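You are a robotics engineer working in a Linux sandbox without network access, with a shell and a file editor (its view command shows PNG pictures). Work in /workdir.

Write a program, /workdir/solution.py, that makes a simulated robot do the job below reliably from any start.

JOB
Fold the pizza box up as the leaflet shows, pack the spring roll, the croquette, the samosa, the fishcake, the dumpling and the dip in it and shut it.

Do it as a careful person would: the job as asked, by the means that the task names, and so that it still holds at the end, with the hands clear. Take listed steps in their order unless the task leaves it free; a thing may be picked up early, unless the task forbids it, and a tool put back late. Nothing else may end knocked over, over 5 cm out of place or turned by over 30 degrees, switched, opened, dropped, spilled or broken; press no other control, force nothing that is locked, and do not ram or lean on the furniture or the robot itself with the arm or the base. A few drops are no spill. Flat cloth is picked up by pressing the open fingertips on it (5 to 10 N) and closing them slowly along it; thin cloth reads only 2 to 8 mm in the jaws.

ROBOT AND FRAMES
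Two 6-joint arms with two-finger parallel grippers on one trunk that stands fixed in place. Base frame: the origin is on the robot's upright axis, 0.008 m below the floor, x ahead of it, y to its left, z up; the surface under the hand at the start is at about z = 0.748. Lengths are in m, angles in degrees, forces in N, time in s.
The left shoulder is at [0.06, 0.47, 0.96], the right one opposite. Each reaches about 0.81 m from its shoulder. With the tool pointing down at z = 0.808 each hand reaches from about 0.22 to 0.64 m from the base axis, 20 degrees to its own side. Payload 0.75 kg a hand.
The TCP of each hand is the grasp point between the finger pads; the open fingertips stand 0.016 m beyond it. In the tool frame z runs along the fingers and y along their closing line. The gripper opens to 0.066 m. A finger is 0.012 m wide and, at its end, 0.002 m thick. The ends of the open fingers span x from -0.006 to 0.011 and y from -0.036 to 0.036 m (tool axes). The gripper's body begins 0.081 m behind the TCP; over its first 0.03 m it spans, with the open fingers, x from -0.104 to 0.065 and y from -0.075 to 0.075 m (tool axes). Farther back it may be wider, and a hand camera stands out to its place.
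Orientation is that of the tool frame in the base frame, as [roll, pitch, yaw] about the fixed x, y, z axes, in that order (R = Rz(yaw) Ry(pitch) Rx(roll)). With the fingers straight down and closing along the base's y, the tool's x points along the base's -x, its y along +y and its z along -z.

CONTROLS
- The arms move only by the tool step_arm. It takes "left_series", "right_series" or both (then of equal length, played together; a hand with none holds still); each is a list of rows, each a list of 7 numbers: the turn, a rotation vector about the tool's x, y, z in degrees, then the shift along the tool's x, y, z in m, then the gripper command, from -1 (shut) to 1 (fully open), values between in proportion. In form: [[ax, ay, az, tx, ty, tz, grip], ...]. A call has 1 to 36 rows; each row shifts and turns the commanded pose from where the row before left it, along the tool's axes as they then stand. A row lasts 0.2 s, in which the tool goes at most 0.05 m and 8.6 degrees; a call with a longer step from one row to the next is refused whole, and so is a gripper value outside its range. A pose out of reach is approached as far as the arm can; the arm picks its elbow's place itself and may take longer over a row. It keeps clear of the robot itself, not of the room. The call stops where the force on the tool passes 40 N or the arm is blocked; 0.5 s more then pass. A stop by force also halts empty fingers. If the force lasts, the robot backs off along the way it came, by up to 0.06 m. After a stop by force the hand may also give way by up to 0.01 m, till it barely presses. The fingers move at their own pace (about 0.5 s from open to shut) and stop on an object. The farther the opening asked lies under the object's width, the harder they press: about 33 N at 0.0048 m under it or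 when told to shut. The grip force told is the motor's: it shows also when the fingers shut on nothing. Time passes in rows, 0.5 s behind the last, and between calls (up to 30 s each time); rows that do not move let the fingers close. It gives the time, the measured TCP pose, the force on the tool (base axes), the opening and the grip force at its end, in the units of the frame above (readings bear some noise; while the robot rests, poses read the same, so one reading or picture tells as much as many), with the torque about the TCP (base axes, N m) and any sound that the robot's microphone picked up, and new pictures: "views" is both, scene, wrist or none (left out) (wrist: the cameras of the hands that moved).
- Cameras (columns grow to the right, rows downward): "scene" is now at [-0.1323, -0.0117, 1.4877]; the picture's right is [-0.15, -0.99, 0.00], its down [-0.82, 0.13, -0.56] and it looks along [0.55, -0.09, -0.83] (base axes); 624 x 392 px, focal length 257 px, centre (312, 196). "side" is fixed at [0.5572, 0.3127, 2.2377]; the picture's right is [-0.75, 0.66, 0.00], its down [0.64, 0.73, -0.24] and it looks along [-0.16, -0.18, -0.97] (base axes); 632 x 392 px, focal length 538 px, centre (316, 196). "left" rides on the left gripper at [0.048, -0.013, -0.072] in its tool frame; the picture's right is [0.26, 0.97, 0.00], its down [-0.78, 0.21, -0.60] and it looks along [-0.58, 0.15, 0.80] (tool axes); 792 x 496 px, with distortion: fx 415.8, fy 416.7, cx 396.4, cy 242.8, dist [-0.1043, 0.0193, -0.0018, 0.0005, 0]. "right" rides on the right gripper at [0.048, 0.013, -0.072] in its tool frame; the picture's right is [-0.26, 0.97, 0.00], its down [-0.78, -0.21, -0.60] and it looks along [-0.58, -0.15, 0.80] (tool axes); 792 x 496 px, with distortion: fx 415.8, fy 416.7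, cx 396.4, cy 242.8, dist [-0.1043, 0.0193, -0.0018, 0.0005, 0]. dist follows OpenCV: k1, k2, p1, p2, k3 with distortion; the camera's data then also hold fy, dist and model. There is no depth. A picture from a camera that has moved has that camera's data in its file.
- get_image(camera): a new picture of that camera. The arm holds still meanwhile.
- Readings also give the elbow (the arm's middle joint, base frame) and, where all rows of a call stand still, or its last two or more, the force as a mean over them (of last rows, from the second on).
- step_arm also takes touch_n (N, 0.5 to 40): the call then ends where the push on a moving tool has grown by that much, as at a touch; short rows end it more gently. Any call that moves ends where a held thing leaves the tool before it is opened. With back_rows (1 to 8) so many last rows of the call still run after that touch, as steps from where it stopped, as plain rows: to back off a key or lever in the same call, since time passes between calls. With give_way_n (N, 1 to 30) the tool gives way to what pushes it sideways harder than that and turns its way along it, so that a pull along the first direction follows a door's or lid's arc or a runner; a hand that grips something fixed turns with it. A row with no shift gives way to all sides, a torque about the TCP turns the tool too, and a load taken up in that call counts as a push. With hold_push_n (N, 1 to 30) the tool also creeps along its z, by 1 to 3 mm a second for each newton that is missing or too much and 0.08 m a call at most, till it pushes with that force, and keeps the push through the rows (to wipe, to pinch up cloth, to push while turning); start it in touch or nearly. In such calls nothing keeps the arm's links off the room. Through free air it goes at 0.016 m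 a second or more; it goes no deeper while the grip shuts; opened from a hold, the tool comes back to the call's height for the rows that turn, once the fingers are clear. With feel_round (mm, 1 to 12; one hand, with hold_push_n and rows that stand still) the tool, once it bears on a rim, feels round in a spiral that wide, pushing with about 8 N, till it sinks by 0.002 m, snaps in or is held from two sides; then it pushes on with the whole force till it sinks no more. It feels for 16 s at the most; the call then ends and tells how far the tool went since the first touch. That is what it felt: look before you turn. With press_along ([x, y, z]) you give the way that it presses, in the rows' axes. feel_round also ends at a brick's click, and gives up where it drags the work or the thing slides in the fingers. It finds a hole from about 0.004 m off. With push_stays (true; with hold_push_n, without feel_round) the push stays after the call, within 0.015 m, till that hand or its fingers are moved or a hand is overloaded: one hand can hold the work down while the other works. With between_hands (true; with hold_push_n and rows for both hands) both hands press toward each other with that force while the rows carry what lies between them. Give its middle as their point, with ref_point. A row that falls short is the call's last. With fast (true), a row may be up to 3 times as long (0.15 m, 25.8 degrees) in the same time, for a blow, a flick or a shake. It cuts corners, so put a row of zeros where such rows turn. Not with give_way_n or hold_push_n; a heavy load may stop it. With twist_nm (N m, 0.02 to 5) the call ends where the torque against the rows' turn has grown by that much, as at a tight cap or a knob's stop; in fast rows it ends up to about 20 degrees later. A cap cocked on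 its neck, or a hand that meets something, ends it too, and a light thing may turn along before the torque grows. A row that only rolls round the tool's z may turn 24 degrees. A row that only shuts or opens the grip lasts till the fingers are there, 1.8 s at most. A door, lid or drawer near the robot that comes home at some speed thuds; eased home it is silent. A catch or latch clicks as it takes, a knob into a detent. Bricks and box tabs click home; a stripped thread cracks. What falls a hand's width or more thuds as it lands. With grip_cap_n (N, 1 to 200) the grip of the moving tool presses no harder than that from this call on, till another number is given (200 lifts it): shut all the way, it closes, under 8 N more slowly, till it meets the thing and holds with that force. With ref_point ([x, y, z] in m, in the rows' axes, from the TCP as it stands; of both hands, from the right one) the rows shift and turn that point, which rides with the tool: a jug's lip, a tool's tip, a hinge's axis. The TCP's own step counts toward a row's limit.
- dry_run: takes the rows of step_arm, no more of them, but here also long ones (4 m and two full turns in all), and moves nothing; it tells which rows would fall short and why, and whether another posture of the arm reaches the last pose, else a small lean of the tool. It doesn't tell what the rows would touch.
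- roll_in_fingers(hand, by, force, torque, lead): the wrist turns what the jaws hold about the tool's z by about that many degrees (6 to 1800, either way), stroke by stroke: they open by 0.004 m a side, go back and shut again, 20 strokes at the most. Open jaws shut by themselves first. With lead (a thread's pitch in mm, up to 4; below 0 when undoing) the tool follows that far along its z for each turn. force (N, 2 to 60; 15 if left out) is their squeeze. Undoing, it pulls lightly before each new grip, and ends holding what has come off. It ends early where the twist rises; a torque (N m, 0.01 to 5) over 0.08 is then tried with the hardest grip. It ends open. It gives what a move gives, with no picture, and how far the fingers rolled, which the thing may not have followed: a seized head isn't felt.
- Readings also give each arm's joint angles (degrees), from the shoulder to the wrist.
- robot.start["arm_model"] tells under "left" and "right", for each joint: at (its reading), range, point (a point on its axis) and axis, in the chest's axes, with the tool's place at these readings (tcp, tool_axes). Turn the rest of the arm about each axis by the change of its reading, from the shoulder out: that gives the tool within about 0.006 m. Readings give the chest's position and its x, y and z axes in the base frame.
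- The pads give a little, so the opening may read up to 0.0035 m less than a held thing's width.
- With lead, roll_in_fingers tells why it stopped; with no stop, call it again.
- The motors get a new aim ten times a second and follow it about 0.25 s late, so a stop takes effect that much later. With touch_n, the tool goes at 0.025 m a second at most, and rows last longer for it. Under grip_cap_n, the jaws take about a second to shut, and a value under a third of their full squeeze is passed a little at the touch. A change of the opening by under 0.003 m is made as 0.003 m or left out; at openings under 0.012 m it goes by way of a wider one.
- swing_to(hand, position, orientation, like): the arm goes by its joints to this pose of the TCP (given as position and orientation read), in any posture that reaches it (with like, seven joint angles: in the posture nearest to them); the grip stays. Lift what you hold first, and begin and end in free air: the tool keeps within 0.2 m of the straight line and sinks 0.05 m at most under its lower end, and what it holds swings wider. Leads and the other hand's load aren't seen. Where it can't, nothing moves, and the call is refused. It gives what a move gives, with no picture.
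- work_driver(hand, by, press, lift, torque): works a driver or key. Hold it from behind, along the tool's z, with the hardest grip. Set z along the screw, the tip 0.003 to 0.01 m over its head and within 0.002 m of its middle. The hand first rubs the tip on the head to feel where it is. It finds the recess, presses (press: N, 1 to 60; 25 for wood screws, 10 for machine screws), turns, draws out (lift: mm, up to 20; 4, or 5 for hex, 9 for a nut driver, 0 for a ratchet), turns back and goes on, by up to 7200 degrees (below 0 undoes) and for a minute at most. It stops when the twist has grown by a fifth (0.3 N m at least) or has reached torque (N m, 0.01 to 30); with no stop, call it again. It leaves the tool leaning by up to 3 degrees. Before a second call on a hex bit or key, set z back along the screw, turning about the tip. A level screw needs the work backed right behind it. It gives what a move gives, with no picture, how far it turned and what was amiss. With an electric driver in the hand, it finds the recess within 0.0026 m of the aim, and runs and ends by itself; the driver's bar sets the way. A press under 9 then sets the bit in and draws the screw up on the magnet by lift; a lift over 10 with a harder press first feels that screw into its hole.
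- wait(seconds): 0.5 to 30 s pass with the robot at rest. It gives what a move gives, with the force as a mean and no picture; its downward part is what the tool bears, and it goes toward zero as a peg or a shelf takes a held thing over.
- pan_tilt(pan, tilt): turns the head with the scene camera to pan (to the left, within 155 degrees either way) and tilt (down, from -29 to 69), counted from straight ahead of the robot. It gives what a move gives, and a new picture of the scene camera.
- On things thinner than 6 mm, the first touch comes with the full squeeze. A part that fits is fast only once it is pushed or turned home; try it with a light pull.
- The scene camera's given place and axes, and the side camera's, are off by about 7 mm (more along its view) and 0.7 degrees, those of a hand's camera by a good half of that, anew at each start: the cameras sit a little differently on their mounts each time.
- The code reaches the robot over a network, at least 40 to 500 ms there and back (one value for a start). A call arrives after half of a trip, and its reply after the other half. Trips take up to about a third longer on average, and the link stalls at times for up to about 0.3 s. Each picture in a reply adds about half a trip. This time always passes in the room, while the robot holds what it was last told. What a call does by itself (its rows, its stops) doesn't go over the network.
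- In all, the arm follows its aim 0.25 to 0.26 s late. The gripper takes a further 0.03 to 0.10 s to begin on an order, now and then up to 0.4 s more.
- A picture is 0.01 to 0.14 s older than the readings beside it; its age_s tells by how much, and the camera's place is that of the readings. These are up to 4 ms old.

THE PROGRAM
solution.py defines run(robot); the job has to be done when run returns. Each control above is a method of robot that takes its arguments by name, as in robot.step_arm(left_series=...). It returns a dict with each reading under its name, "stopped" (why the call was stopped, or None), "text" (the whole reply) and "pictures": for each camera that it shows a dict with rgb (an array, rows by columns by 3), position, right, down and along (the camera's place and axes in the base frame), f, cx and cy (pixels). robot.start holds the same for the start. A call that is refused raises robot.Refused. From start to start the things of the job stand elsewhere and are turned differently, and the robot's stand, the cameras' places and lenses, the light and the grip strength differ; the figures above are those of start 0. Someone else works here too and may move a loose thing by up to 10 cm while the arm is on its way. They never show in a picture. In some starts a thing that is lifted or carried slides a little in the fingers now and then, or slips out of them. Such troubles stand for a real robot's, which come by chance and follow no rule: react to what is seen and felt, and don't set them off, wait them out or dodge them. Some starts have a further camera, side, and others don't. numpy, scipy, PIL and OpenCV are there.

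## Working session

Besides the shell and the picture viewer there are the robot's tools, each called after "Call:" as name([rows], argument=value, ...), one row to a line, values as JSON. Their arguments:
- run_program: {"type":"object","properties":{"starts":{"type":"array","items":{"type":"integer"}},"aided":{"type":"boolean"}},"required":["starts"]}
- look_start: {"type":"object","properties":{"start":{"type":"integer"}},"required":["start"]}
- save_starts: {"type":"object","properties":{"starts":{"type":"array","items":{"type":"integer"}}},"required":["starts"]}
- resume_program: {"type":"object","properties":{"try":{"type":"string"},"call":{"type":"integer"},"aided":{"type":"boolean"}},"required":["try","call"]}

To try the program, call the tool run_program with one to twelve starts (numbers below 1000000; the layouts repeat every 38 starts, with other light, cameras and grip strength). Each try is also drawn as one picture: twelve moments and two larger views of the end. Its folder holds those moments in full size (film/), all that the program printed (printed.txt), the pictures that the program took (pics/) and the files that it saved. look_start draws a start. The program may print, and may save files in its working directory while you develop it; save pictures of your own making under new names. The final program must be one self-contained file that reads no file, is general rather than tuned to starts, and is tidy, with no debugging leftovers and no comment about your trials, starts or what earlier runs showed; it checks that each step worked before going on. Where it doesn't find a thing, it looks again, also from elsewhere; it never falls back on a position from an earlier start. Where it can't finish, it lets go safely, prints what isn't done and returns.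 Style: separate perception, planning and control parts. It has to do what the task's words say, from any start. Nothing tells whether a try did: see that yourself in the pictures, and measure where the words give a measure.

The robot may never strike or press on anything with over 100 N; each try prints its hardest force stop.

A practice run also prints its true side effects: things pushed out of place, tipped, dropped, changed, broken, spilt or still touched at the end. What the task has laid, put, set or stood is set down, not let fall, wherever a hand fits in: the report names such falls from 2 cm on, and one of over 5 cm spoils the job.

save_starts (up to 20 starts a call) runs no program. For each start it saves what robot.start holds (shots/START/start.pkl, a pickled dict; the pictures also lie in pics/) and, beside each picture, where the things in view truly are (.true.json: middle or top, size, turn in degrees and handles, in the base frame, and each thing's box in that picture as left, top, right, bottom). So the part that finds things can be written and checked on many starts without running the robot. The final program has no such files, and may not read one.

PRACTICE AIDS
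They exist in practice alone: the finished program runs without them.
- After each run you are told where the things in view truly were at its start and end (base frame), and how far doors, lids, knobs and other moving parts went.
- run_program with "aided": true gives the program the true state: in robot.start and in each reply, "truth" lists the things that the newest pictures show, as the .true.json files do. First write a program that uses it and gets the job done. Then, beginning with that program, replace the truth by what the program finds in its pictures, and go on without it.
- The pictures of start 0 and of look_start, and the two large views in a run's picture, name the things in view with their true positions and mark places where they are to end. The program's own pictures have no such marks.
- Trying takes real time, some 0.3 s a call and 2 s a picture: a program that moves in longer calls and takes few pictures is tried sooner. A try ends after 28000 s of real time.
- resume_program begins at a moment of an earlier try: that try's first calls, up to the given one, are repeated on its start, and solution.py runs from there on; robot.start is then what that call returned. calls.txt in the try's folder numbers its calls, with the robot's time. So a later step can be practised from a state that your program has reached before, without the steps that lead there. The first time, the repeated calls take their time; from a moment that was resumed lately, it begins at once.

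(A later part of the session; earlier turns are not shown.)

```bash
cd /workdir && cat src/c_see.py
```

```text
# ===========================================================================
# Perception: pictures
# ===========================================================================

CAMERAS = (*HANDS, "scene")
CARD_WARMTH = 0.31  # logarithm of the card's red over blue, against the table's
NOT_CARD = np.array([-2.75, 0, 3.75])  # colour weights that give 0 on card, however lit, and 1 on the table
BRIGHT = np.full(3, 2 / 3)
FIELD = at_height(list(product(np.arange(-1.3, 1.3, 0.016), np.arange(-0.85, 0.85, 0.016))), 1)  # rays through a picture
Edges = namedtuple("Edges", "parts points pixels normals weights")


class Calibration:
    """What has been learnt about the arms and the cameras."""

    def __init__(self):
        self.offsets = {side: np.zeros(6) for side in HANDS}  # true joint angles less the read ones
        self.mounts = {camera: np.zeros(6) for camera in CAMERAS}  # steps from the nominal camera poses
        self.gains = {camera: np.ones(3) for camera in CAMERAS}  # colour gains that make the table grey


class View:
    """A picture with the stance that the robot had for it."""

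    def __init__(self, reply, camera, calibration):
        self.camera, self.calibration, self.picture = camera, calibration, reply["pictures"][camera]
        self.joints = {side: read_joints(reply, side) for side in HANDS}
        self.gaps = {side: reply[f"{side}_finger_gap"] for side in HANDS}
        self.hidden = self.robot_mask()
        colour = cv2.GaussianBlur(self.picture["rgb"].astype(np.float32), (0, 0), 1.0) + 3
        self.colour = colour / np.percentile(colour[..., 0][~self.hidden], 80)

    @property
    def eye(self):
        """The camera's pose by the present calibration."""
        if self.camera in HANDS:
            side = self.camera
            nominal = forward(side, self.joints[side] + self.calibration.offsets[side]) @ CAMERA_MOUNT[side]
        else:
            nominal = shift(*self.picture["position"]) @ axes(self.picture["along"], np.array(self.picture["right"]))
        return nominal @ step_pose(self.calibration.mounts[self.camera])

    def project(self, points, eye):
        lens = self.picture
        x, y, z = np.moveaxis((points - place(eye)) @ eye[:3, :3], -1, 0)
        x, y = x / np.maximum(z, 0.002), y / np.maximum(z, 0.002)
        if lens.get("dist") is not None:
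            k1, k2, p1, p2, k3 = lens["dist"]
            r2 = np.minimum(x * x + y * y, 4)
            gain = 1 + r2 * (k1 + r2 * (k2 + r2 * k3)) + 2 * np.clip(p1 * y + p2 * x, -0.1, 0.1)
            x, y = x * gain + p2 * r2, y * gain + p1 * r2
        return np.stack([lens["f"] * x + lens["cx"], lens.get("fy", lens["f"]) * y + lens["cy"]], -1)

    def pixels_a_metre(self, points, eye):
        return self.picture["f"] / np.maximum((points - place(eye)) @ eye[:3, 2], 0.04)

    def robot_mask(self):
        mask, eye = np.zeros(self.picture["rgb"].shape[:2], np.uint8), self.eye
        far = apply(eye, 2 * FIELD)
        for pixel in self.project(far[depth_behind(ROBOT_BODY, place(eye), far) < 0], eye).astype(int).tolist():
            cv2.circle(mask, pixel, 6, 1, -1)
        for side in HANDS:
            if side == self.camera:
                sections = ((0.002, 0.006, 0.004), (-0.03, 0.016, 0.012), (-0.045, 0.023, 0.021), (-0.062, 0.031, 0.03))
                finger = np.array([(x, self.gaps[side] / 2 + y, z) for z, half, thick in sections
                                   for x in (-half, half) for y in (-0.002, thick)])
                mount = CAMERA_MOUNT[side] @ step_pose(self.calibration.mounts[side])
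                for s in 1, -1:
                    cv2.fillConvexPoly(mask, cv2.convexHull(np.int32(self.project(finger * (1, s, 1), mount))), 1)
            else:
                balls = arm_balls(side, self.joints[side] + self.calibration.offsets[side], self.gaps[side])
                radii = (BALL_RADII + 0.006) * self.pixels_a_metre(balls, eye)
                ahead = (balls - place(eye)) @ eye[:3, 2] > 0.03
                for middle, radius in zip(self.project(balls, eye)[ahead], radii[ahead]):
                    cv2.circle(mask, middle.astype(int).tolist(), int(radius), 1, -1)
        return mask > 0

    @cached_property
    def open_colour(self):
        return np.where(self.hidden[..., None], np.nan, self.colour).astype(np.float32)

    def colours(self, pixels):
        """Colours at pixels, the lit table being about (1, 1, 1); NaN on the robot and outside the picture."""
        grid = np.float32(np.clip(pixels, -9, 9999)).reshape(-1, pixels.shape[-2], 2)
        found = cv2.remap(self.open_colour, grid, None, cv2.INTER_LINEAR, borderValue=(np.nan,) * 3)
        return found.reshape(*pixels.shape[:-1], 3) * self.calibration.gains[self.camera]

    def across(self, points, along, outward, eye):
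        """Pixels of points on an edge, and the picture's direction straight out across the edge."""
        pixels = self.project(points, eye)
        normals = unit((self.project(points + 1e-4 * along, eye) - pixels)[..., ::-1] * (1, -1))
        out = np.sum(normals * (self.project(points + 1e-4 * outward, eye) - pixels), -1, keepdims=True)
        return pixels, np.where(out < 0, -normals, normals)


def warmth(colours):
    return np.log(colours[..., 0] / colours[..., 2])


def strongest_rise(profiles, steps, reach, either_way=False):
    """Where along each profile (sampled at the steps, in pixels) it rises most within reach, and by how much."""
    rise, steps = profiles[:, 8:] - profiles[:, :-8], steps[4:-4]
    rise = np.nan_to_num(np.where(either_way, abs(rise), rise))
    best = (rise * np.maximum(1 - (steps / (reach + 2)) ** 4, 0)).argmax(1)
    strength = rise[np.arange(len(rise)), best]
    share = np.maximum(rise - 0.7 * strength[:, None], 0) * (abs(steps - steps[best, None]) < 3.5)
    return share @ steps / (share.sum(1) + 1e-9), strength


# ===========================================================================
# Perception: finding things in views from above
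# ===========================================================================

class Grid:
    """Level cells over a part of the table."""

    def __init__(self, low, high, cell):
        self.low, self.cell = np.asarray(low, float), cell
        self.xy = np.stack(np.meshgrid(*[np.arange(a, b, cell) for a, b in zip(low, high)], indexing="ij"), -1)

    def cells(self, points):
        return (points[..., :2] - self.low) / self.cell

    def colours(self, views, z, solids=()):
        """The median of what the views show at the height z; NaN where none shows it."""
        points = at_height(self.xy.reshape(-1, 2), z)
        layers = []
        for view in views:
            pixels = view.project(points, view.eye)
            pixels[depth_behind([*ROBOT_BODY, *solids], place(view.eye), points) < 0] = -9
            layers.append(view.colours(pixels.reshape(self.xy.shape)))
        layers = np.array(layers)
        order = np.argsort(layers.sum(-1, keepdims=True), 0)
        middle = np.take_along_axis(order, np.isfinite(layers[..., :1]).sum(0, keepdims=True) // 2, 0)
        return np.take_along_axis(layers, middle, 0)[0]

    def search(self, layers, band, yaws, spread=(0, 0), bonus=0):
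        """Where a pattern fits best: score, x, y and yaw.

        Each layer gives outlines, a map of what belongs inside them and one of what belongs in a band round them.
        Seen aslant, the top and the foot of a rounded thing stand off its outline by the spread.
        """
        size = max(np.linalg.norm(outline, axis=1).max() for outlines, _, _ in layers for outline in outlines)
        half = int((size + band + np.linalg.norm(spread)) / self.cell) + 1
        found = []
        for yaw in yaws:
            score = np.zeros(self.xy.shape[:2]) + bonus
            for outlines, inside, outside in layers:
                turned = [outline @ turn(Z, -yaw)[:2, :2] for outline in outlines]
                shape = filled([np.vstack([rim, 0.7 * rim + spread, 0.7 * rim - spread]) / self.cell + half for rim in turned],
                               (2 * half + 1,) * 2)
                ring = (distance_transform_edt(~shape) * self.cell < band) & ~shape
                for values, mask in (inside, shape), (outside, ring):
                    score += cv2.filter2D(np.float32(np.nan_to_num(values)), -1, np.float32(mask / mask.sum()),
                                          borderType=cv2.BORDER_CONSTANT) / (2 * len(layers))
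            best = cv2.GaussianBlur(score, (0, 0), 0.002 / self.cell).argmax()
            found.append((score.flat[best], *self.xy.reshape(-1, 2)[best], yaw))
        return max(found)


def filled(polygons, shape):
    mask = np.zeros(shape, np.uint8)
    for polygon in polygons:
        cv2.fillConvexPoly(mask, cv2.convexHull(np.int32(np.round(polygon[:, ::-1] * 16))), 1, shift=4)
    return mask > 0


def likeness(value, wanted, within):
    """1 near the wanted value, 0 at the given distance from it, -1 far off."""
    return np.clip(2.5 * (1 - abs(value - wanted) / within), -1, 1)


TABLE_GRID = Grid((0.0, -0.7), (1.0, 0.95), 0.004)
TABLE_GUESS = 0.742


def learn_table_colour(views, world=None):
    """Sets each camera's gains by the table round the blank or, before that is found, by the brightest ground."""
    if world is None:
        points = at_height(Grid((0.25, -0.3), (0.55, 0.6), 0.01).xy.reshape(-1, 2), TABLE_GUESS)
    else:
        outlines = [TABLE_GRID.cells(apply(world.box.frame, at_height(panel.outline, 0))) for panel in PANELS.values()]
        away = distance_transform_edt(~filled(outlines, TABLE_GRID.xy.shape[:2])) * TABLE_GRID.cell
        points = at_height(TABLE_GRID.xy[(away > 0.012) & (away < 0.04)], world.table_height)
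    for camera in CAMERAS:
        colours = np.vstack([view.colours(view.project(points, view.eye)) for view in views if view.camera == camera])
        colours = colours[np.isfinite(colours[:, 0])]
        if len(colours) > 50:
            colours = colours[colours[:, 2] >= np.percentile(colours[:, 2], 85 if world is None else 40)]
            views[0].calibration.gains[camera] *= np.median(colours[:, :1] / colours, axis=0)


def find_things(views, table_height):
    """Finds the flat blank, the board and the leaflet."""
    def found(name, layers, yaws):
        score, x, y, yaw = TABLE_GRID.search(layers, 0.028, yaws)
        if score < 0.33:
            raise Setback(f"the {name} was not found")
        return flat_pose(x, y, table_height, yaw)

    colours = TABLE_GRID.colours(views, table_height + 0.005)
    card = likeness(warmth(colours), CARD_WARMTH + 0.06, 0.22)
    box = found("blank", [([panel.outline for panel in PANELS.values()], card, -card)], range(-90, 91, 2))
    slate = np.minimum(likeness(warmth(colours), -0.4, 0.22), likeness(colours[..., 2], 0.55, 0.35))
    board = found("board", [([BOARD_OUTLINE], slate, likeness(warmth(colours), 0.1, 0.25))], range(0, 180, 3))
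    layers = []
    for outline in LEAFLET_PICTURES:
        middle = apply(LEAFLET_FACE, at_height(outline, 0)).mean(0)
        warm = warmth(TABLE_GRID.colours(views, table_height + middle[2]))
        layers.append(([circle(0.03) + middle[:2]], likeness(warm, 0.5, 0.35), likeness(warm, -0.1, 0.22)))
    return World(Box(box @ shift(z=CARD / 2)), board, found("leaflet", layers, range(-60, 61, 2)))


def map_table(views, world):
    """For each cell, how far it lies within the table, and how far from the other things that lie there."""
    def depth_within(mask):
        return (distance_transform_edt(mask) - distance_transform_edt(~mask)) * TABLE_GRID.cell

    def smoothed(mask):
        return cv2.medianBlur(np.uint8(mask), 7) > 0

    colours = TABLE_GRID.colours(views, world.table_height, [LEAFLET.at(world.leaflet)])
    outlines = [(world.box.frame, panel.outline) for panel in PANELS.values()]
    outlines += [(world.board, BOARD_OUTLINE), (world.leaflet, rectangle(0.12, 0.23) + (0.1, 0))]
    known = filled([TABLE_GRID.cells(apply(frame, at_height(outline, 0))) for frame, outline in outlines], colours.shape[:2])
    gaudy = smoothed((warmth(colours) > 0.6) | (colours[..., 0] > 1.3 * colours[..., 1])) & (depth_within(known) < -0.03)
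    pieces, _ = label(smoothed(known | ((warmth(colours) > -0.09) & (colours[..., 0] > 0.45))) & ~gaudy)
    ground = pieces == pieces[tuple(TABLE_GRID.cells(place(world.box.frame)).astype(int))]
    before_edge = (np.cumsum(ground, 0) == 0) & ground.any(0)
    return np.array([depth_within(ground), depth_within((ground | before_edge) & ~gaudy)])


def roundness(colours, radius):
    """How well the edges at the radius (in cells) round each cell follow a circle, from -1 to 1."""
    def twice_turned(vectors, faint):
        return vectors ** 2 / (abs(vectors) ** 2 + faint ** 2)

    down, across = np.gradient(cv2.GaussianBlur(np.log(colours[..., 1]), (0, 0), 0.8))
    edges = twice_turned(np.nan_to_num(down + 1j * across), 0.012)
    steps = np.arange(-int(radius) - 2, int(radius) + 3)
    spokes = steps[:, None] + 1j * steps
    ring = np.maximum(2 - abs(abs(spokes) - radius), 0)
    return fftconvolve(edges, twice_turned(spokes.conj(), 0.1) * ring / ring.sum(), "same").real


def food_cues(colours, food, cell):
    """Maps of what speaks for the food's inside, for its surroundings and, as white hardly stands out, for its rim."""
    warm, red = warmth(colours), np.log(colours[..., 0] / colours[..., 1])
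    if food.tint[0] > CARD_WARMTH:
        kind = np.minimum(likeness(warm, 1.2, 0.62), likeness(red / np.maximum(warm, 0.1), 0.37, 0.2))
        hue = likeness(red / np.maximum(warm, 0.1), food.tint[1] / food.tint[0], 0.08)
        return np.minimum(kind, 0.75 + 0.25 * hue), -kind, np.zeros(kind.shape)
    kind = np.minimum(likeness(warm, 0, 0.28), likeness(colours[..., 0], 1.4, 0.9))
    hue = likeness(2 * red - warm, 2 * food.tint[1] - food.tint[0], 0.1)
    return np.minimum(kind, 0.75 + 0.25 * hue), 0.3 * (kind < 0), roundness(colours, food.outline.max() / cell) - 0.6


def find_foods(views, names, middle, reach, height, solids=()):
    """Finds those of the foods that stand at the given height within reach of a place; their frames by name."""
    grid = Grid(middle[:2] - reach - 0.05, middle[:2] + reach + 0.05, 0.0015)
    taken, found = np.zeros(grid.xy.shape[:2], bool), {}
    eyes = np.array([place(view.eye) - height * Z for view in views])
    steepness = (1 + (cdist(eyes[:, :2], grid.xy.reshape(-1, 2)) / eyes[:, 2:]) ** 2).reshape(-1, 1, *taken.shape) ** -4

    @cache
    def cues(name):
        food = FOODS[name]
        maps = np.array([food_cues(grid.colours([view], height + food.height * food.widest, solids), food, grid.cell)
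                         for view in views])
        weights = steepness * np.isfinite(maps[:, :1])
        return *np.nansum(weights * maps[:, :2], 0) / (weights.sum(0) + 1e-6), maps[:, 2].max(0)

    def search(name):
        food, (inside, outside, rim) = FOODS[name], cues(name)
        spread = 0.85 * food.height * (1 - food.widest) * np.mean((middle - eyes)[:, :2] / eyes[:, 2:], 0)
        layer = [food.outline], np.where(taken, -1, inside), np.where(taken, 0.3, outside)
        return grid.search([layer], 0.007, range(0, food.period, 12 if reach else 3), spread, rim), name

    while len(found) < len(names):
        (score, x, y, yaw), name = max(search(name) for name in names if name not in found)
        SCORES[name]=score #DBG
        if score < 0.45:
            break
        found[name] = flat_pose(x, y, height, yaw)
        taken |= filled([grid.cells(apply(found[name], at_height(1.1 * FOODS[name].outline, 0)))], taken.shape)
    return found


SCORES={} #DBG
# ===========================================================================
# Perception: fitting the models to the edges in the pictures
# ===========================================================================

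PARTS = [*PANELS, "board", "leaflet"]


def part_rims():
    """Points round all flat parts: their part, place, outward direction and half thickness."""
    shapes = [(name, panel.outline, 0.006, CARD / 2) for name, panel in PANELS.items()]
    shapes += [("board", BOARD_OUTLINE, 0.012, BOARD_HEIGHT / 2)]
    shapes += [("leaflet", outline, 0.012, 0.0) for outline in LEAFLET_PICTURES]
    rows = [(PARTS.index(name), point, outward, half)
            for name, outline, spacing, half in shapes for point, outward in zip(*rim_of(outline, spacing))]
    return [np.array(column) for column in zip(*rows)]


RIM_PARTS, RIM_POINTS, RIM_OUTWARD, RIM_HALF = part_rims()


def part_frames(world):
    return np.concatenate([world.box.frames, [world.board @ shift(z=BOARD_HEIGHT / 2), world.leaflet @ LEAFLET_FACE]])


def moved(frames, points, share=1):
    """Takes each point by its own frame to the base frame; with a share of 0, each direction."""
    return np.einsum("...ij,...j->...i", frames[..., :3, :3], points) + share * place(frames)


def match_edges(view, eye, world, names, metres, pixels):
    """Finds the outlines of the named parts in a view, within the given metres plus pixels of where they are expected.

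    All points of the outline that should show are returned; those that were not found have no weight.
    """
    chosen = np.isin(RIM_PARTS, [PARTS.index(name) for name in names])
    parts, points, outward = RIM_PARTS[chosen], RIM_POINTS[chosen], RIM_OUTWARD[chosen]
    frames, origin = part_frames(world)[parts], place(eye)
    sight = moved(inverse(frames), origin) - points
    points = points - np.sign(sight[:, 2:] * np.sum(sight * outward, 1, keepdims=True)) * RIM_HALF[chosen, None] * Z
    along, spots = moved(frames, np.cross(Z, outward), 0), moved(frames, points)
    beside = unit(np.cross(along, spots - origin))
    beside *= np.sign(np.sum(beside * moved(frames, outward + np.sign(points * Z), 0), 1, keepdims=True))
    behind = depth_behind(world.box.solids, origin, spots + 0.003 * beside)
    on_card = np.isfinite(np.minimum(behind, depth_behind(world.box.solids, origin, spots + 0.008 * beside)))
    middles, normals = view.across(spots, along, beside, eye)
    shown = depth_behind([*world.box.solids, *ROBOT_BODY, LEAFLET.at(world.leaflet)], origin, spots) > -0.003
    shown &= np.isfinite(view.colours(middles[:, None] + normals[:, None] * [[-3], [3]])).all((1, 2))
    shown &= ~on_card | (np.isfinite(behind) & (behind > 0.015))
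    if not shown.any():
        return Edges(parts[:0], points[:0], middles[:0], normals[:0], np.zeros(0))
    parts, points, middles, normals, on_card = parts[shown], points[shown], middles[shown], normals[shown], on_card[shown]
    reach = pixels + metres * view.pixels_a_metre(spots[shown], eye)[:, None]
    steps = np.arange(-int(reach.max()) - 5, int(reach.max()) + 5.1, 0.5)
    colours = view.colours(middles[:, None] + normals[:, None] * steps[:, None])
    mix = np.where((on_card | (parts == PARTS.index("board")))[:, None], BRIGHT, NOT_CARD)
    offsets, strength = strongest_rise(np.einsum("nsc,nc->ns", colours, mix), steps, reach, on_card[:, None])
    return Edges(parts, points, middles + normals * offsets[:, None], normals,
                 (strength > 0.22) * np.where(on_card, 0.5, 1.0))


def misfit(view, eye, frames, edges):
    """Pixels by which each edge point is off."""
    return np.sum((view.project(moved(frames[edges.parts], edges.points), eye) - edges.pixels) * edges.normals, 1)


def softened(errors, scale):
    """Lets errors beyond the scale count for ever less."""
    return np.sign(errors) * np.sqrt(np.log1p((errors / scale) ** 2))


MOUNT_SPREAD = np.array([0.3, 0.3, 0.3, 0.004, 0.004, 0.004])
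OFFSET_SPREAD = np.array([0.8, 0.6, 0.8, 2.5, 2.5, 2.5])


def match_fingers(views):
    """Finds the open fingers' edges in the views of one hand, and by them how its camera sits."""
    view, rows = views[0], []
    for s in 1, -1:
        for start, end, count in (((-0.0039, 0, 0), (0.0038, 0, 0), 6),
                                  ((-0.00545, 0.0001, -0.002), (-0.01315, 0.0018, -0.03), 8),
                                  ((0.0054, 0.0027, -0.002), (0.01215, 0.00655, -0.025), 8)):
            line = np.linspace(start, end, count)
            rows += [np.multiply((p + Y * FULL_GAP / 2, unit(line[-1] - line[0]), p - (0, 0.002, -0.015)), (1, s, 1))
                     for p in line]
    points, along, outward = np.moveaxis(rows, 1, 0)
    light = np.sqrt(np.mean([other.colour.mean(2) for other in views], axis=0))
    mount = np.zeros(6)

    def eye(step):
        return CAMERA_MOUNT[view.camera] @ step_pose(step)

    for reach in 35, 20, 8, 4, 3:
        middles, normals = view.across(points, along, outward, eye(mount))
        steps = np.arange(-reach - 5, reach + 5.1, 0.5)
        lines = middles[:, None] + normals[:, None] * steps[:, None]
        offsets, _ = strongest_rise(map_coordinates(light, [lines[..., 1], lines[..., 0]], order=1), steps, reach)
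        edges = Edges(np.zeros(len(points), int), points, middles + normals * offsets[:, None], normals, 1)
        mount = least_squares(lambda step: np.r_[softened(misfit(view, eye(step), SAME[None], edges), reach / 3),
                                                 step / MOUNT_SPREAD], mount, x_scale=MOUNT_SPREAD).x
    view.calibration.mounts[view.camera] = mount
    return edges


def calibrate(views, fingers, world, reaches):
    """Fits the joints' offsets, the cameras' mounts and the things' places to all views together."""
    calibration = views[0].calibration
    spread = np.r_[np.tile(OFFSET_SPREAD, 2), np.tile(MOUNT_SPREAD, 2), 2 * MOUNT_SPREAD,
                   np.tile([0.05, 0.05, 10], 3), 0.02]

    def adopt(x):
        calibration.offsets = dict(zip(HANDS, x[:12].reshape(2, 6)))
        calibration.mounts = dict(zip(CAMERAS, x[12:30].reshape(3, 6)))
        box, board, leaflet = [frame @ flat_pose(dx, dy, x[39], yaw) for frame, (dx, dy, yaw)
                               in zip((world.box.frame, world.board, world.leaflet), x[30:39].reshape(3, 3))]
        return World(Box(box), board, leaflet)

    def errors(x):
        frames, parts = part_frames(adopt(x)), [x / spread]
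        for view, edges in zip(views, matches):
            off = softened(misfit(view, view.eye, frames, edges), reach / 3) * reach / 3
            parts.append(off * edges.weights * (4 if view.camera == "scene" else 2) / np.sqrt(len(off) + 20))
        for side in HANDS:
            view = next(view for view in views if view.camera == side)
            eye = CAMERA_MOUNT[side] @ step_pose(calibration.mounts[side])
            parts.append(softened(misfit(view, eye, SAME[None], fingers[side]), 2))
        return np.concatenate(parts)

    for reach in reaches:
        matches = [match_edges(view, view.eye, world, PARTS, 0, reach / (3 if view.camera == "scene" else 1))
                   for view in views]
        start = np.concatenate([*calibration.offsets.values(), *calibration.mounts.values(), np.zeros(10)])
        world = adopt(least_squares(errors, start, x_scale=spread, max_nfev=8, method="lm").x)
    return world


# ===========================================================================
# Perception: following the box as it is folded and moved
# ===========================================================================

def contrast(views, guesses, names, every):
    """For a stack of guessed boxes, how plainly the views show edges round the named panels."""
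    chosen = np.flatnonzero(np.isin(RIM_PARTS, [PARTS.index(name) for name in names]))[::every]
    frames = guesses.frames[:, RIM_PARTS[chosen]]
    spots = moved(frames, RIM_POINTS[chosen])
    along, outward = [moved(frames, way, 0) for way in (np.cross(Z, RIM_OUTWARD[chosen]), RIM_OUTWARD[chosen])]
    total = 0
    for view in views:
        pixels, normals = view.across(spots, along, outward, view.eye)
        step = normals * (1 + 0.005 * view.pixels_a_metre(spots, view.eye))[..., None]
        inner, outer = view.colours(pixels - step), view.colours(pixels + step)
        edge = np.clip(np.maximum((outer - inner) @ NOT_CARD, abs((outer - inner) @ BRIGHT)), 0, 0.5)
        total += np.nansum(edge - np.clip(inner @ NOT_CARD - 0.4, 0, 0.5), -1)
    return total


def search_place(views, box, names, metres, degrees):
    offsets = np.arange(-metres, metres + 0.001, 0.006)
    x, y = np.reshape(np.meshgrid(offsets, offsets), (2, -1))
    found = []
    for yaw in range(-degrees, degrees + 1, 2):
        frames = box.frame @ flat_pose(x, y, 0, yaw)
        scores = contrast(views, box.placed(frames), names, 4)
        found.append((scores.max(), frames[scores.argmax()]))
    return box.placed(max(found, key=lambda pair: pair[0])[1])


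def search_angles(views, box, ranges):
    """Tries the angles in the ranges, crease by crease; creases that lie close one after another are tried together."""
    chains = [chain for chain in (FRONT, BACK) if set(chain) <= set(ranges)]
    for group in chains + [[name] for name in PANELS if name in ranges and name not in sum(chains, ())]:
        angles = np.array(list(product(*[np.arange(ranges[name][0], ranges[name][1] + 1, max(2.0, 4 * len(group) - 6))
                                         for name in group])))
        scores = contrast(views, box.folded(dict(zip(group, angles.T))), carried_by(group), len(group))
        box = box.folded(dict(zip(group, angles[scores.argmax()])))
    return box


def fit_box(views, world, box, names):
    """Fits the box's place and the named creases to the edges in the views, as the first view's hand has it.

    Gives the box, the share of its outline that was found, and for each crease the length of edge that bears it out.
    """
    play = np.array([0.25, 0.25, 0.25, 0.002, 0.002, 0.002])
    spread = np.r_[0.01, 0.01, 3, [8] * len(names), play * (1, 1, 1, 0.25, 0.25, 0.25), np.tile(play, len(views) - 1)]
    eyes = [view.eye for view in views]

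    def unpack(x):
        angles = {name: box.angles[name] + change for name, change in zip(names, x[3:])}
        guess = box.placed(box.frame @ flat_pose(x[0], x[1], 0, x[2])).folded(angles)
        steps = x[3 + len(names):].reshape(-1, 6)
        return World(guess, world.board, world.leaflet), [eye @ step_pose(step) for eye, step in zip(eyes, steps)]

    def match(x, metres):
        guess, looks = unpack(x)
        matches = [match_edges(view, eye, guess, PANELS, metres, 2) for view, eye in zip(views, looks)]
        scales = [0.7 + metres / 4 * view.pixels_a_metre(moved(guess.box.frames[edges.parts], edges.points), eye)
                  for view, eye, edges in zip(views, looks, matches)]
        return matches, np.concatenate(scales), np.concatenate([edges.weights for edges in matches])

    def offsets(x):
        guess, looks = unpack(x)
        return np.concatenate([misfit(view, eye, guess.box.frames, edges) for view, eye, edges in zip(views, looks, matches)])

    x = np.zeros(len(spread))
    for metres in 0.008, 0.005, 0.003:
        matches, scales, weights = match(x, metres)
        x = least_squares(lambda x: np.r_[softened(offsets(x), scales) * weights * 0.7, x / spread], x,
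                          x_scale=spread, max_nfev=6).x
    parts = np.concatenate([edges.parts for edges in matches])
    votes = np.where((weights > 0) & (abs(offsets(x)) < 2.2 * scales), 1, -1)
    support = {name: 0.006 * votes[np.isin(parts, [PARTS.index(part) for part in carried_by([name])])].sum() for name in names}
    return unpack(x)[0].box, (votes > 0).sum() / (len(votes) + 15), support


def track_box(views, world, ranges):
    """The box as the views show it, the creases named in ranges being sought anew; raises if they leave it in doubt."""
    def fit(metres, degrees):
        guess = search_place(views, world.box, set(PANELS) - carried_by(ranges), metres, degrees)
        return fit_box(views, world, search_angles(views, guess, ranges), loose)

    lid_is_up = sum(world.box.angles[name] for name in BACK) > 10
    loose = [name for name in PANELS if name in ranges or lid_is_up and name in BACK]
    fits = [fit(0, 0), fit(0.018, 6)]
    if max(share for _, share, _ in fits) < 0.7:
        fits.append(fit(0.132, 40))
    box, share, support = max(fits, key=lambda found: found[1])
    if share < 0.6:
        raise Setback("the box was not seen clearly")
    for name, length in support.items():
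        if length < 0.04:
            raise Setback(f"the {name} was not seen clearly")
    return box
```

```bash
cd /workdir && cat src/d_plan.py
```

```text
# ===========================================================================
# Planning: hand poses against the box
# ===========================================================================
# A spin of 1 or -1 picks one of the two ways round that the hand can take the same grip.

def pry_pose(name, along, spin, box, inside, height, lean, gap):
    """One fingertip stands so far inside a crease; the other reaches out over the panel and is raised by the lean."""
    return (Box(box.frame).crease(name, 0) @ shift(-inside, along, height) @ turn(-Y, lean) @ shift(gap / 2)
            @ axes(-Z, spin * Y))


def grip_pose(name, along, pitch, spin, box, angle, radius, back=0.0):
    """The jaws lie on both faces of a panel folded by the angle; the fingers point at the crease, less the pitch.

    Where a wing is folded far, the hand leans away from the lid to leave the inner finger room.
    """
    lean = np.interp(angle, (120, 165), (0, -18 * np.sign(along) * (name in WINGS)))
    return box.crease(name, angle) @ shift(radius, along) @ turn(X, lean) @ turn(Z, pitch) @ shift(back) @ axes(-X, spin * Y)


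def poke_pose(x, roll, box, y, z, lean, offset=0.0):
    """The hand leans toward the front about a point of the box frame; the jaws' middle lies the offset behind it."""
    return box.frame @ shift(x, y, z) @ turn(X, lean) @ shift(y=offset) @ turn(Z, roll) @ DOWN


def lid_point(wall, lid, reach):
    """y and z, in the box frame, of a point on the lid's outer face at a distance from its crease."""
    return place(BLANK.folded({"back wall": wall}).crease("lid", lid) @ shift(reach, 0, -CARD))[..., 1:].T


SIGHT = 18  # degrees off the fingers' direction at which a hand's camera has its clearest view


def viewpoint(target, heading, tilt, distance):
    """Hand pose from which its camera looks at the target."""
    return (shift(*target) @ turn(Z, heading) @ turn(-Y, tilt + SIGHT) @ shift(z=distance) @ turn(Y, SIGHT) @ DOWN
            @ shift(*-place(CAMERA_MOUNT["left"]) * (1, 0, 1)))


def rest_poses(side, target):
    """Hand poses out of the other arm's way, with the target in sight."""
    spots = SHOULDER[side] + np.array([(0.23, -0.04, 0.08), (0.21, -0.04, 0.17), (0.16, 0.13, 0.17)]) * (1, SIGN[side], 1)
    x, y, z = (target - spots - 0.09 * Z).T
    heading, tilt = np.degrees([np.arctan2(y, x), np.arctan2(np.hypot(x, y), -z)])
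    return flat_pose(*spots.T, heading) @ turn(-Y, np.clip(tilt - SIGHT, 0, 35)) @ DOWN


SURVEY_POSES = {"left": [flat_pose(x, y, 1.04, yaw) @ DOWN for x, y, yaw in
                         ((0.3, 0.2, 0), (0.34, 0.28, 60), (0.3, 0.42, 0), (0.34, 0.45, -90))],
                "right": [flat_pose(x, y, 1.04, yaw) @ DOWN for x, y, yaw in
                          ((0.26, -0.16, 0), (0.29, -0.35, 40), (0.39, -0.36, 90))]}


# ===========================================================================
# Planning: the ways in which each piece of work can be done
# ===========================================================================
# A task is a list of options. An option is a tuple of ways that are all needed, the working hand's first.

BLANK = Box(SAME)
TRAY = BLANK.folded(dict.fromkeys(SIDES + EARS + FRONT, 90))
PRESS_DEPTH = 0.02  # how far below the fingertips the command of a pressing hand lies


class Way:
    """One hand's part in a task.

    It has a pose function and, in the box frame, key poses (the first in free air), points that the card sweeps,
    and points that need the table under them.
    A hand that holds the box still does so at the second key pose, pressing down with some newtons.
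    """

    def __init__(self, side, pose, keys, gap, cost=0.0, sweep=(), footing=(), press=0):
        self.side, self.pose, self.keys, self.gap, self.cost, self.press = side, pose, np.array(keys), gap, cost, press
        self.sweep, self.footing = np.reshape(sweep, (-1, 3)), np.reshape(footing, (-1, 3))


def sweep_of(box, name, angles):
    """Points that the card passes through as a crease is folded."""
    return np.vstack([apply(box.folded({name: np.array(angles)}).panel_frame(part), at_height(PANELS[part].outline, 0))
                      .reshape(-1, 3) for part in carried_by([name])])


def side_by_side(works, holds):
    """Those pairs of a working and a holding way whose hands keep clear of each other."""
    def apart(work, hold):
        spans = hand_balls(work.keys, work.gap)[:, :, None] - hand_balls(hold.keys[1], hold.gap)
        return (np.linalg.norm(spans, axis=-1) - HAND_BALLS[:, 3] - HAND_BALLS[:, 3:]).min()

    return [(work, hold) for work, hold in product(works, holds) if work.side != hold.side and apart(work, hold) > 0.015]


@cache
def pry_task(name, alongs=(0, -0.04, 0.04, -0.07, 0.07)):
    options = []
    for side, along, spin in product(HANDS, alongs, (1, -1)):
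        pose = partial(pry_pose, name, along, spin)
        keys = [pose(BLANK, *key, FULL_GAP) for key in
                ((-0.02, 0.095, -8), (0.012, 0.05, -5), (0.012, -0.008, -5), (0.012, -PRESS_DEPTH, 0), (0.012, -PRESS_DEPTH, 30))]
        pin = place(pose(BLANK, 0.012, 0, 0, 0))
        options.append((Way(side, pose, keys, FULL_GAP, 2 * abs(along), sweep_of(BLANK, name, [30]), pin),))
    return options


def ear_root_task(ear):
    """Ways to pry a side up at the root of an ear, whose raised edge gives the finger a better hold."""
    side = PANELS[ear].parent
    return pry_task(side, (0.111 * PANELS[ear].crease[:3, 0] @ PANELS[side].crease[:3, 1],))


@cache
def ear_lift_task(side):
    return [lift + pry for ear in EARS if PANELS[ear].parent == side
            for lift, pry in product(pry_task(ear, (0,)), ear_root_task(ear))]


@cache
def side_fold_task(name):
    options = []
    for side, along, pitch, spin in product(HANDS, (0, -0.05, 0.05), (0, -20, 20), (1, -1)):
        pose = partial(grip_pose, name, along, pitch, spin)
        keys = [*shift(0.015 * SIGN[name.split()[0]]) @ pose(BLANK, 90, [0.075, 0.008]), *pose(BLANK, [75, 110, OVERFOLD[name]], 0.03)]
        options.append((Way(side, pose, keys, FULL_GAP, abs(along) + abs(pitch) / 200),))
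    return options


@cache
def carry_ways(name):
    ways = []
    for side, along, pitch, spin in product(HANDS, (0, -0.05, 0.05), (0, -30, 30), (1, -1)):
        pose = partial(grip_pose, name, along, pitch, spin)
        ways.append(Way(side, pose, pose(BLANK, 88, 0.025, [0.055, 0]), 0.045, abs(along) + abs(pitch) / 300))
    return ways


@cache
def pin_ways():
    """Ways to hold the blank still by pressing on a part that lies flat."""
    ways = []
    for side, y, lean in (("right", -0.125, 50), ("right", -0.135, 30), ("right", -0.19, 45), ("right", -0.2, 25),
                          ("left", 0.2, -25), ("left", 0.3, 0)):
        for x, roll in product((-0.07, 0, 0.07), (0, 90, 180, 270)):
            pose = partial(poke_pose, x, roll, y=y, lean=lean)
            ways.append(Way(side, pose, pose(BLANK, z=[0.05, CARD, -0.01]), 0.0, footing=(x, y, 0), press=8))
    return ways


OVERFOLD = dict.fromkeys(SIDES, 143) | dict.fromkeys(EARS, 160) | dict.fromkeys(WINGS, 172)


def twist_ways(box, name, start, sides, radius, height, slants):
    """Ways to grip an upright panel from above, at a height over the middle of its crease, and turn it."""
    up = PANELS[name].crease[:3, 1] @ PANELS[PANELS[name].parent].crease[:3, 0]
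    ways = []
    for side, (rank, slant), spin in product(sides, enumerate(slants), (1, -1)):
        pose = partial(grip_pose, name, up * height, up * (90 - slant), spin, radius=radius)
        keys = [pose(box, start, back=0.045), *pose(box, np.linspace(start, OVERFOLD[name], 7))]
        ways.append(Way(side, pose, keys, 0.035, rank / 20))
    return ways


@cache
def ear_task(name, start=0):
    return side_by_side(twist_ways(TRAY, name, start, HANDS, 0.04, 0.005, [0]), pin_ways())


def poke_ways(side, xs, rolls, keys, gap, sweep=(), footing=()):
    poses = [partial(poke_pose, x, roll) for x, roll in product(xs, rolls)]
    return [Way(side, pose, [pose(BLANK, *key) for key in keys], gap, 2 * abs(pose.args[0] - xs[0]), sweep, footing)
            for pose in poses]


@cache
def slide_ways():
    keys = [(0.07, 0.07, 0), (0.07, -0.008, 0)]
    return [way for side in HANDS
            for way in poke_ways(side, (0, -0.04, 0.04), (0, 180), keys, FULL_GAP, footing=(-0.04, 0.1, 0))]


def standing_sides(box):
    return [name for name in SIDES if box.angles[name] > 40]


def moving_ways(box):
    """Ways to take the box by a side, clear of the lid; while no side stands, to press on the blank."""
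    lid = [solid for name, solid in zip(PANELS, box.placed(SAME).solids) if name in carried_by(["lid"])]
    return [way for name in standing_sides(box) for way in carry_ways(name)
            if min((solid.distance(hand_balls(way.keys, way.gap)) - HAND_BALLS[:, 3]).min() for solid in lid) > 0.01
            ] or slide_ways()


def hold_ways(side, name, ys, pitches, press):
    """Ways to hold the tray down by a side, the hand leaning toward the front by the pitch."""
    ways, s = [], SIGN[name.split()[0]]
    for y, pitch, spin in product(ys, pitches, (1, -1)):
        pose = partial(grip_pose, name, y * s, -pitch * s, spin)
        keys = [*pose(BLANK, 90, 0.03, [0.08, 0]), pose(BLANK, 90, 0.015)]
        ways.append(Way(side, pose, keys, 0.04, abs(y - ys[0]) + abs(pitch - pitches[0]) / 200, press=press))
    return ways


@cache
def front_task():
    """The right hand rolls the front over while the left one holds the tray; then the left one pinches it home."""
    options = []
    for name, roll in zip(SIDES, (0, 180)):
        x = 0.068 * SIGN[name.split()[0]]
        wedges = poke_ways("right", [x], [roll], [(-0.228, 0.06, 30), (-0.222, 0.005, 32), (-0.207, 0.005, 38),
                                                  (-0.071, 0.053, 43, -0.026), (-0.102, 0.035, 40)], 0.0)
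        pinches = poke_ways("left", [-x], [roll], [(-0.087, 0.085, 0), (-0.103, 0.006, 0)], 0.055)
        options += product(wedges, hold_ways("left", name, (0.04, 0), (0, -20, -35), 12), pinches)
    return options


@cache
def tray_ways():
    return [way for name in SIDES for way in hold_ways("right", name, [-0.05], (35, 25, 45), 15)]


def lid_at(box, wall, lid):
    return box.folded({"back wall": wall, "lid": lid})


def behind_lid(wall, lid, flap):
    """y, z and lean of shut fingers that get under the lid's edge, stand it up and go down behind it."""
    edge = PANELS["lid"].width + PANELS["lid flap"].width * max(np.cos(np.radians(flap)), 0)
    totals = np.linspace(max(wall + lid - 8, 2), max(wall + lid - 8, 93), 10)
    y, z = lid_point(wall, totals - wall, np.linspace(edge - 0.016, 0.185, 10))
    leans = np.interp(totals, (0, 25), (-42, -60))
    crease_y, crease_z = lid_point(wall, 90, 0)
    return [(y[0] + 0.04, max(z[0] + 0.02, 0.07), leans[0]), *zip(y, z, leans),
            (crease_y - 0.003, crease_z + 0.06, -60), (crease_y + 0.022, 0.035, -55), (0.185, 0.005, -48)]


BACK_WALL_PUSH = [(0.138, 0.005, -48), (0.137, 0.02, -48), (0.123, 0.032, -48), (0.11, 0.036, -48)]


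def back_wall_ways(wall, lid, flap, xs=(0, -0.05, 0.05), more_keys=()):
    keys = [*behind_lid(wall, lid, flap), *BACK_WALL_PUSH, *more_keys]
    return poke_ways("left", xs, (0, 180), keys[:1] + keys[1:11:3] + keys[11:], 0.0,
                     sweep_of(TRAY.folded({"back wall": wall, "lid flap": flap}), "lid", np.linspace(lid, 90 - wall, 8)))


@cache
def back_wall_task(wall=0, lid=0, flap=0):
    return list(product(back_wall_ways(wall, lid, flap), tray_ways()))


@cache
def wing_task(name, wall=35, lid=5, start=0):
    return list(product(twist_ways(lid_at(TRAY, wall, lid), name, start, ["left"], 0.037, 0.054, (15, 10, 5, 0, -10)),
                        tray_ways()))


FLAP_FOLD = [(18, 22, 90), (18, 22, 125), (18, 22, 90), (25, 33, 78)]  # angles of back wall, lid and flap


@cache
def flap_task(wall=35, lid=5, flap=0):
    wall, lid, flap = np.transpose([(wall, lid, flap)] * 2 + FLAP_FOLD + FLAP_FOLD[-1:])
    works = []
    for along, pitch, spin in product((0, -0.04, 0.04), (0, -15, 15), (1, -1)):
        pose = partial(grip_pose, "lid flap", along, pitch, spin, radius=0.025)
        keys = pose(lid_at(TRAY, wall, lid), flap, back=np.r_[0.045, np.zeros(len(flap) - 2), 0.045])
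        works.append(Way("left", pose, keys, 0.05, 2 * abs(along) + abs(pitch) / 150))
    return list(product(works, tray_ways()))


LID_PUSH = [(0.123, 0.034, -70), (0.11, 0.036, -68), (0.11, 0.036, -36), (0.11, 0.036, -34)]  # the lower of the open fingers
BOX_STOP = [(-0.135, 0.1, 50), (-0.122, 0.042, 50), (-0.112, 0.042, 50)]
FLAP_TUCK = [(58, 25, 0.062), (74, 25, 0.062), (75, 32, 0.036), (81.5, 33, 0.03), (81.5, 20, 0.06), (90, 20, 0.06)]


def tuck_key(lid, lean, gap):
    """One fingertip lies on the lid, at that angle, near its edge; the other hangs over the edge, before the flap."""
    return *lid_point(90, lid, 0.172), lean, -gap / 2


@cache
def closing_task(wall=30, lid=5, flap=75):
    """The left hand pushes the lid over from behind while the right one stops the box and then tucks the flap in."""
    pushes = back_wall_ways(wall, lid, flap, [0], [(*key, -FULL_GAP / 2) for key in LID_PUSH])
    return list(product(pushes, poke_ways("right", [0], (0, 180), BOX_STOP + [tuck_key(*key) for key in FLAP_TUCK], 0.0)))


@cache
def reach_task(slot):
    """The right hand, which can get at the foods, gets to a place in the box."""
    poses = [flat_pose(*slot, [0.08, 0.01], yaw) @ turn(-Y, 25) @ DOWN for yaw in (60, 90, 120)]
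    return [(Way("right", None, keys, 0.05),) for keys in poses]


def folds_left(box):
    """The folding tasks that the box still needs, in their order."""
    needs = [(task(name), name, angle) for name in SIDES
             for task, angle in ((ear_lift_task, 7), (pry_task, 40), (side_fold_task, 68))]
    needs += [(ear_task(name), name, 60) for name in EARS]
    needs += [(front_task(), "front wall", 70), (back_wall_task(), "lid", 15)]
    needs += [(wing_task(name), name, 60) for name in WINGS] + [(flap_task(), "lid flap", 60)]
    return [task for task, name, angle in needs if box.angles[name] < angle]


# ===========================================================================
# Planning: choosing ways, places for the box and routes for the arms
# ===========================================================================

def joint_margin(q):
    return np.minimum(q - JOINT_LOW, JOINT_HIGH - q).min(-1)


def joint_line(start, goal):
    return np.linspace(start, goal, int(np.max(abs(goal - start) / (3.5, 3.5, 5, 6, 6, 6))) + 2)[1:]


EASILY, BARELY = 0.12, -0.15  # merits that will do: as a rule, and where there is no better place


class Planner:
    """Rates poses by their ease: 1 with room to spare, 0 at the limit of the joints or of the free space."""

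    def __init__(self, world, calibration):
        self.world, self.calibration = world, calibration

    def things(self):
        """What stands on the table besides the box, each with the distance to keep from it."""
        world = self.world
        return [(LEAFLET.at(world.leaflet), 0.015), (BOARD.at(world.board), 0.004)] + [
            (FOOD_SOLIDS[name].at(frame), 0.006) for name, frame in world.foods.items()]

    @staticmethod
    def clearance(balls, things):
        """How much room an arm has to spare; its upper arm may come near the robot's body."""
        lower = len(BALL_RADII) - len(LINK_SHARES)
        spare = [(solid.distance(balls) - BALL_RADII).min(-1) - margin for solid, margin in things]
        spare += [(solid.distance(balls) - BALL_RADII)[..., :lower].min(-1) - 0.016 for solid in ROBOT_BODY]
        return np.min(spare, axis=0)

    def ease(self, side, poses, gap, things):
        q = joints_for(side, poses)
        balls = arm_balls(side, q, gap)
        lowest = (balls[..., 2] - BALL_RADII)[..., 2 * len(FINGER_BALLS):].min(-1)
        room = np.minimum(self.clearance(balls, things), lowest - np.minimum(self.world.table_height, poses[..., 2, 3]))
        return np.minimum(np.minimum(joint_margin(q - self.calibration.offsets[side]) / 10, 1), room / 0.02)

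    def on_map(self, layer, points):
        return map_coordinates(self.world.table_map[layer], np.moveaxis(TABLE_GRID.cells(points), -1, 0), order=1, cval=-1)

    def card_room(self, points):
        """How far the card is from touching something."""
        solids = [*ROBOT_BODY, LEAFLET.at(self.world.leaflet), BOARD.at(self.world.board @ shift(z=0.02))]
        return np.min([solid.distance(points).min(-1) for solid in solids], axis=0)

    def way_ease(self, way, frames):
        poses = frames[:, None] @ way.keys
        q = joints_for(way.side, poses)
        ease = np.minimum(joint_margin(q - self.calibration.offsets[way.side]).min(1) / 10, 1)
        ease[abs(np.diff(q, axis=1)).max((1, 2)) > 170] = -1
        able = ease > BARELY
        if able.any():
            poses = poses[able]
            limits = [self.ease(way.side, poses, way.gap, self.things()).min(1)]
            limits += list((self.on_map(0, apply(frames[able], way.footing)).T - 0.006) / 0.02)
            if len(way.sweep):
                limits.append((self.card_room(apply(frames[able], way.sweep)) - 0.004) / 0.015)
            ease[able] = np.min(limits, axis=0)
        return ease

    def rate(self, task, frames):
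        """The merit of each option with the box at each frame; it is negative where the option can't be done."""
        eases = {way: self.way_ease(way, frames) for way in set().union(*task)}
        return np.array([np.min([eases[way] for way in option], axis=0) * (1 - sum(way.cost for way in option))
                         for option in task])

    def choose(self, task, held=None, least=EASILY):
        """The best option with the box where it is, if possible one that keeps the held way; None without any."""
        merits = self.rate(task, self.world.box.frame[None])[:, 0]
        best = np.argmax(merits + [held in option and merit > 0.2 for option, merit in zip(task, merits)])
        return task[best] if merits[best] > least else None

    def box_room(self, frames):
        """How much room the box has to spare at each frame."""
        box = self.world.box.placed(SAME)
        rim = np.flatnonzero(RIM_PARTS < len(PANELS))[::4]
        outline = np.vstack([moved(box.frames[RIM_PARTS[rim]], RIM_POINTS[rim]), sweep_of(box, "floor", [0])])
        outline = apply(frames, outline[(abs(outline[:, 0]) > 0.09) | (abs(outline[:, 1]) > 0.1)])
        floor = apply(frames, at_height(0.8 * PANELS["floor"].outline, 0))
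        return np.min([self.card_room(outline) - 0.012, self.on_map(1, outline).min(-1) - 0.012,
                       self.on_map(0, floor).min(-1)], axis=0)

    def good_places(self, tasks, spacing, least):
        """Steps in x, y and yaw to places for the first task; those come first that serve most of the following ones."""
        now = self.world.box.frame
        yaws = np.arange(-48, 49, spacing * 640) if standing_sides(self.world.box) else yaw_of(now)
        x, y, yaw = np.reshape(np.meshgrid(np.arange(0.25, 0.6, spacing), np.arange(-0.1, 0.45, 0.0125), yaws), (3, -1))
        frames = flat_pose(x, y, now[2, 3], yaw)
        steps = np.column_stack([x - now[0, 3], y - now[1, 3], yaw - yaw_of(now)])
        scores = -2 * np.hypot(steps[:, 0], steps[:, 1]) - abs(steps[:, 2]) / 200
        room = self.box_room(frames)
        merit = np.where(room > 0, 0.5 + room / 0.02, -1)
        for rank, task in enumerate(tasks):
            able = merit > least
            if able.any():
                merit[able] = np.minimum(merit[able], self.rate(task, frames[able]).max(0))
            scores += np.where(merit > least, np.minimum(merit, 0.7) * (1 if rank else 3), 0 if rank else -np.inf)
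        return steps[np.argsort(-scores)[:min(np.isfinite(scores).sum(), 100)]]

    def find_move(self, tasks):
        """The way to move the box to a good place for the tasks, and its frames on the way there."""
        now, ways = self.world.box.frame, moving_ways(self.world.box)
        even = np.linspace(0, 1, 11)
        early, late = np.minimum(2 * even, 1), np.maximum(2 * even - 1, 0)
        timings = [(even, even, even), *product((late, early), (early, late), (even, early, late))]
        for spacing, least in (0.0125, EASILY), (0.00625, BARELY):
            for step, timing in product(self.good_places(tasks, spacing, least + 0.1), timings):
                dx, dy, turned = step[:, None] * timing
                path = shift(dx, dy) @ now @ turn(Z, turned)
                room = self.box_room(path)
                if room.min() > min(room[0], -0.002) - 0.002:
                    merits = self.rate([(way,) for way in ways], path).min(1)
                    if merits.max() > least:
                        return ways[merits.argmax()], path
        raise Setback("there is no place to which the box can be moved for the next step")

    def route(self, side, start, goal, gap, other_balls):
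        """Joint angles from start to goal that keep the arm clear of everything."""
        table = Solid(np.array([[0, 0, 1, -self.world.table_height]]))
        things = [(solid, 0) for solid in [table, *self.world.box.solids, *[solid for solid, _ in self.things()]]]

        def room(q):
            balls = arm_balls(side, q, gap)
            spans = cdist(balls.reshape(-1, 3), other_balls).reshape(*balls.shape[:-1], -1)
            return np.minimum(self.clearance(balls, things), ((spans - BALL_RADII).min(-1) - BALL_RADII).min(-1))

        ends = np.array([start, goal])
        end_room = room(ends).min()
        if room(joint_line(start, goal)).min() > min(0.03, end_room - 0.001):
            return joint_line(start, goal)
        hands = forward(side, ends)
        away = shift(*0.1 * unit((place(hands) - place(self.world.box.frame)) * (1, 1, 0)).T)
        raised = [*shift(z=[0.03, 0.07, 0.12, 0.2, 0.3])[:, None] @ hands, *shift(z=[0.02, 0.2])[:, None] @ away @ hands,
                  hands @ shift(z=-0.07)]
        raised = joints_for(side, np.concatenate(raised))
        drawn_in = [np.r_[q[0], bend, q[3:]] for q in ends for bend in ((-20, 90), (-10, 60), (-25, 120))]
        nodes = np.vstack([ends, raised[joint_margin(raised) > 0], drawn_in])
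        costs, least = np.zeros((2, len(nodes), len(nodes)))
        for i, j in combinations(range(len(nodes)), 2):
            rooms = room(joint_line(nodes[i], nodes[j]))
            costs[i, j] = np.sum(1 + (np.maximum(0.04 - rooms, 0) / 0.012) ** 4)
            least[i, j] = least[j, i] = rooms.min()
        _, toward_goal = shortest_path(costs, directed=False, indices=1, return_predecessors=True)
        path, node = [], 0
        while node != 1:
            if least[node, toward_goal[node]] < min(0.004, end_room) - 0.003:
                raise Setback(f"the {side} arm has no free route")
            path += list(joint_line(nodes[node], nodes[toward_goal[node]]))
            node = toward_goal[node]
        return path

    def rest_pose(self, side):
        poses = rest_poses(side, place(self.world.box.frame))
        things = self.things() + [(solid, 0.01) for solid in self.world.box.solids]
        return poses[np.minimum(self.ease(side, poses, FULL_GAP, things), 0.5).argmax()]

    def viewpoints(self, side, targets, distance, tilts=(-15, 5, 25)):
        """Joint angles at which a hand's camera looks at one of the targets from free space."""
        heading, tilt = np.reshape(np.meshgrid(np.arange(0, 360, 30), tilts), (2, -1))
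        poses = np.concatenate([viewpoint(target, heading, tilt, distance) for target in targets])
        things = self.things() + [(solid, 0.02) for solid in self.world.box.solids]
        return joints_for(side, poses[self.ease(side, poses, FULL_GAP, things) > 0.9])


def most_varied(stances, taken, count):
    """Picks joint angles that differ as much as can be from those taken and from each other."""
    picked = []
    while len(picked) < min(count, len(stances)):
        weights = np.array([1.5, 1.5, 1, 1.5, 1.5, 0.5])
        picked.append(stances[cdist(stances * weights, (taken + picked) * weights).min(1).argmax()])
    return picked
```

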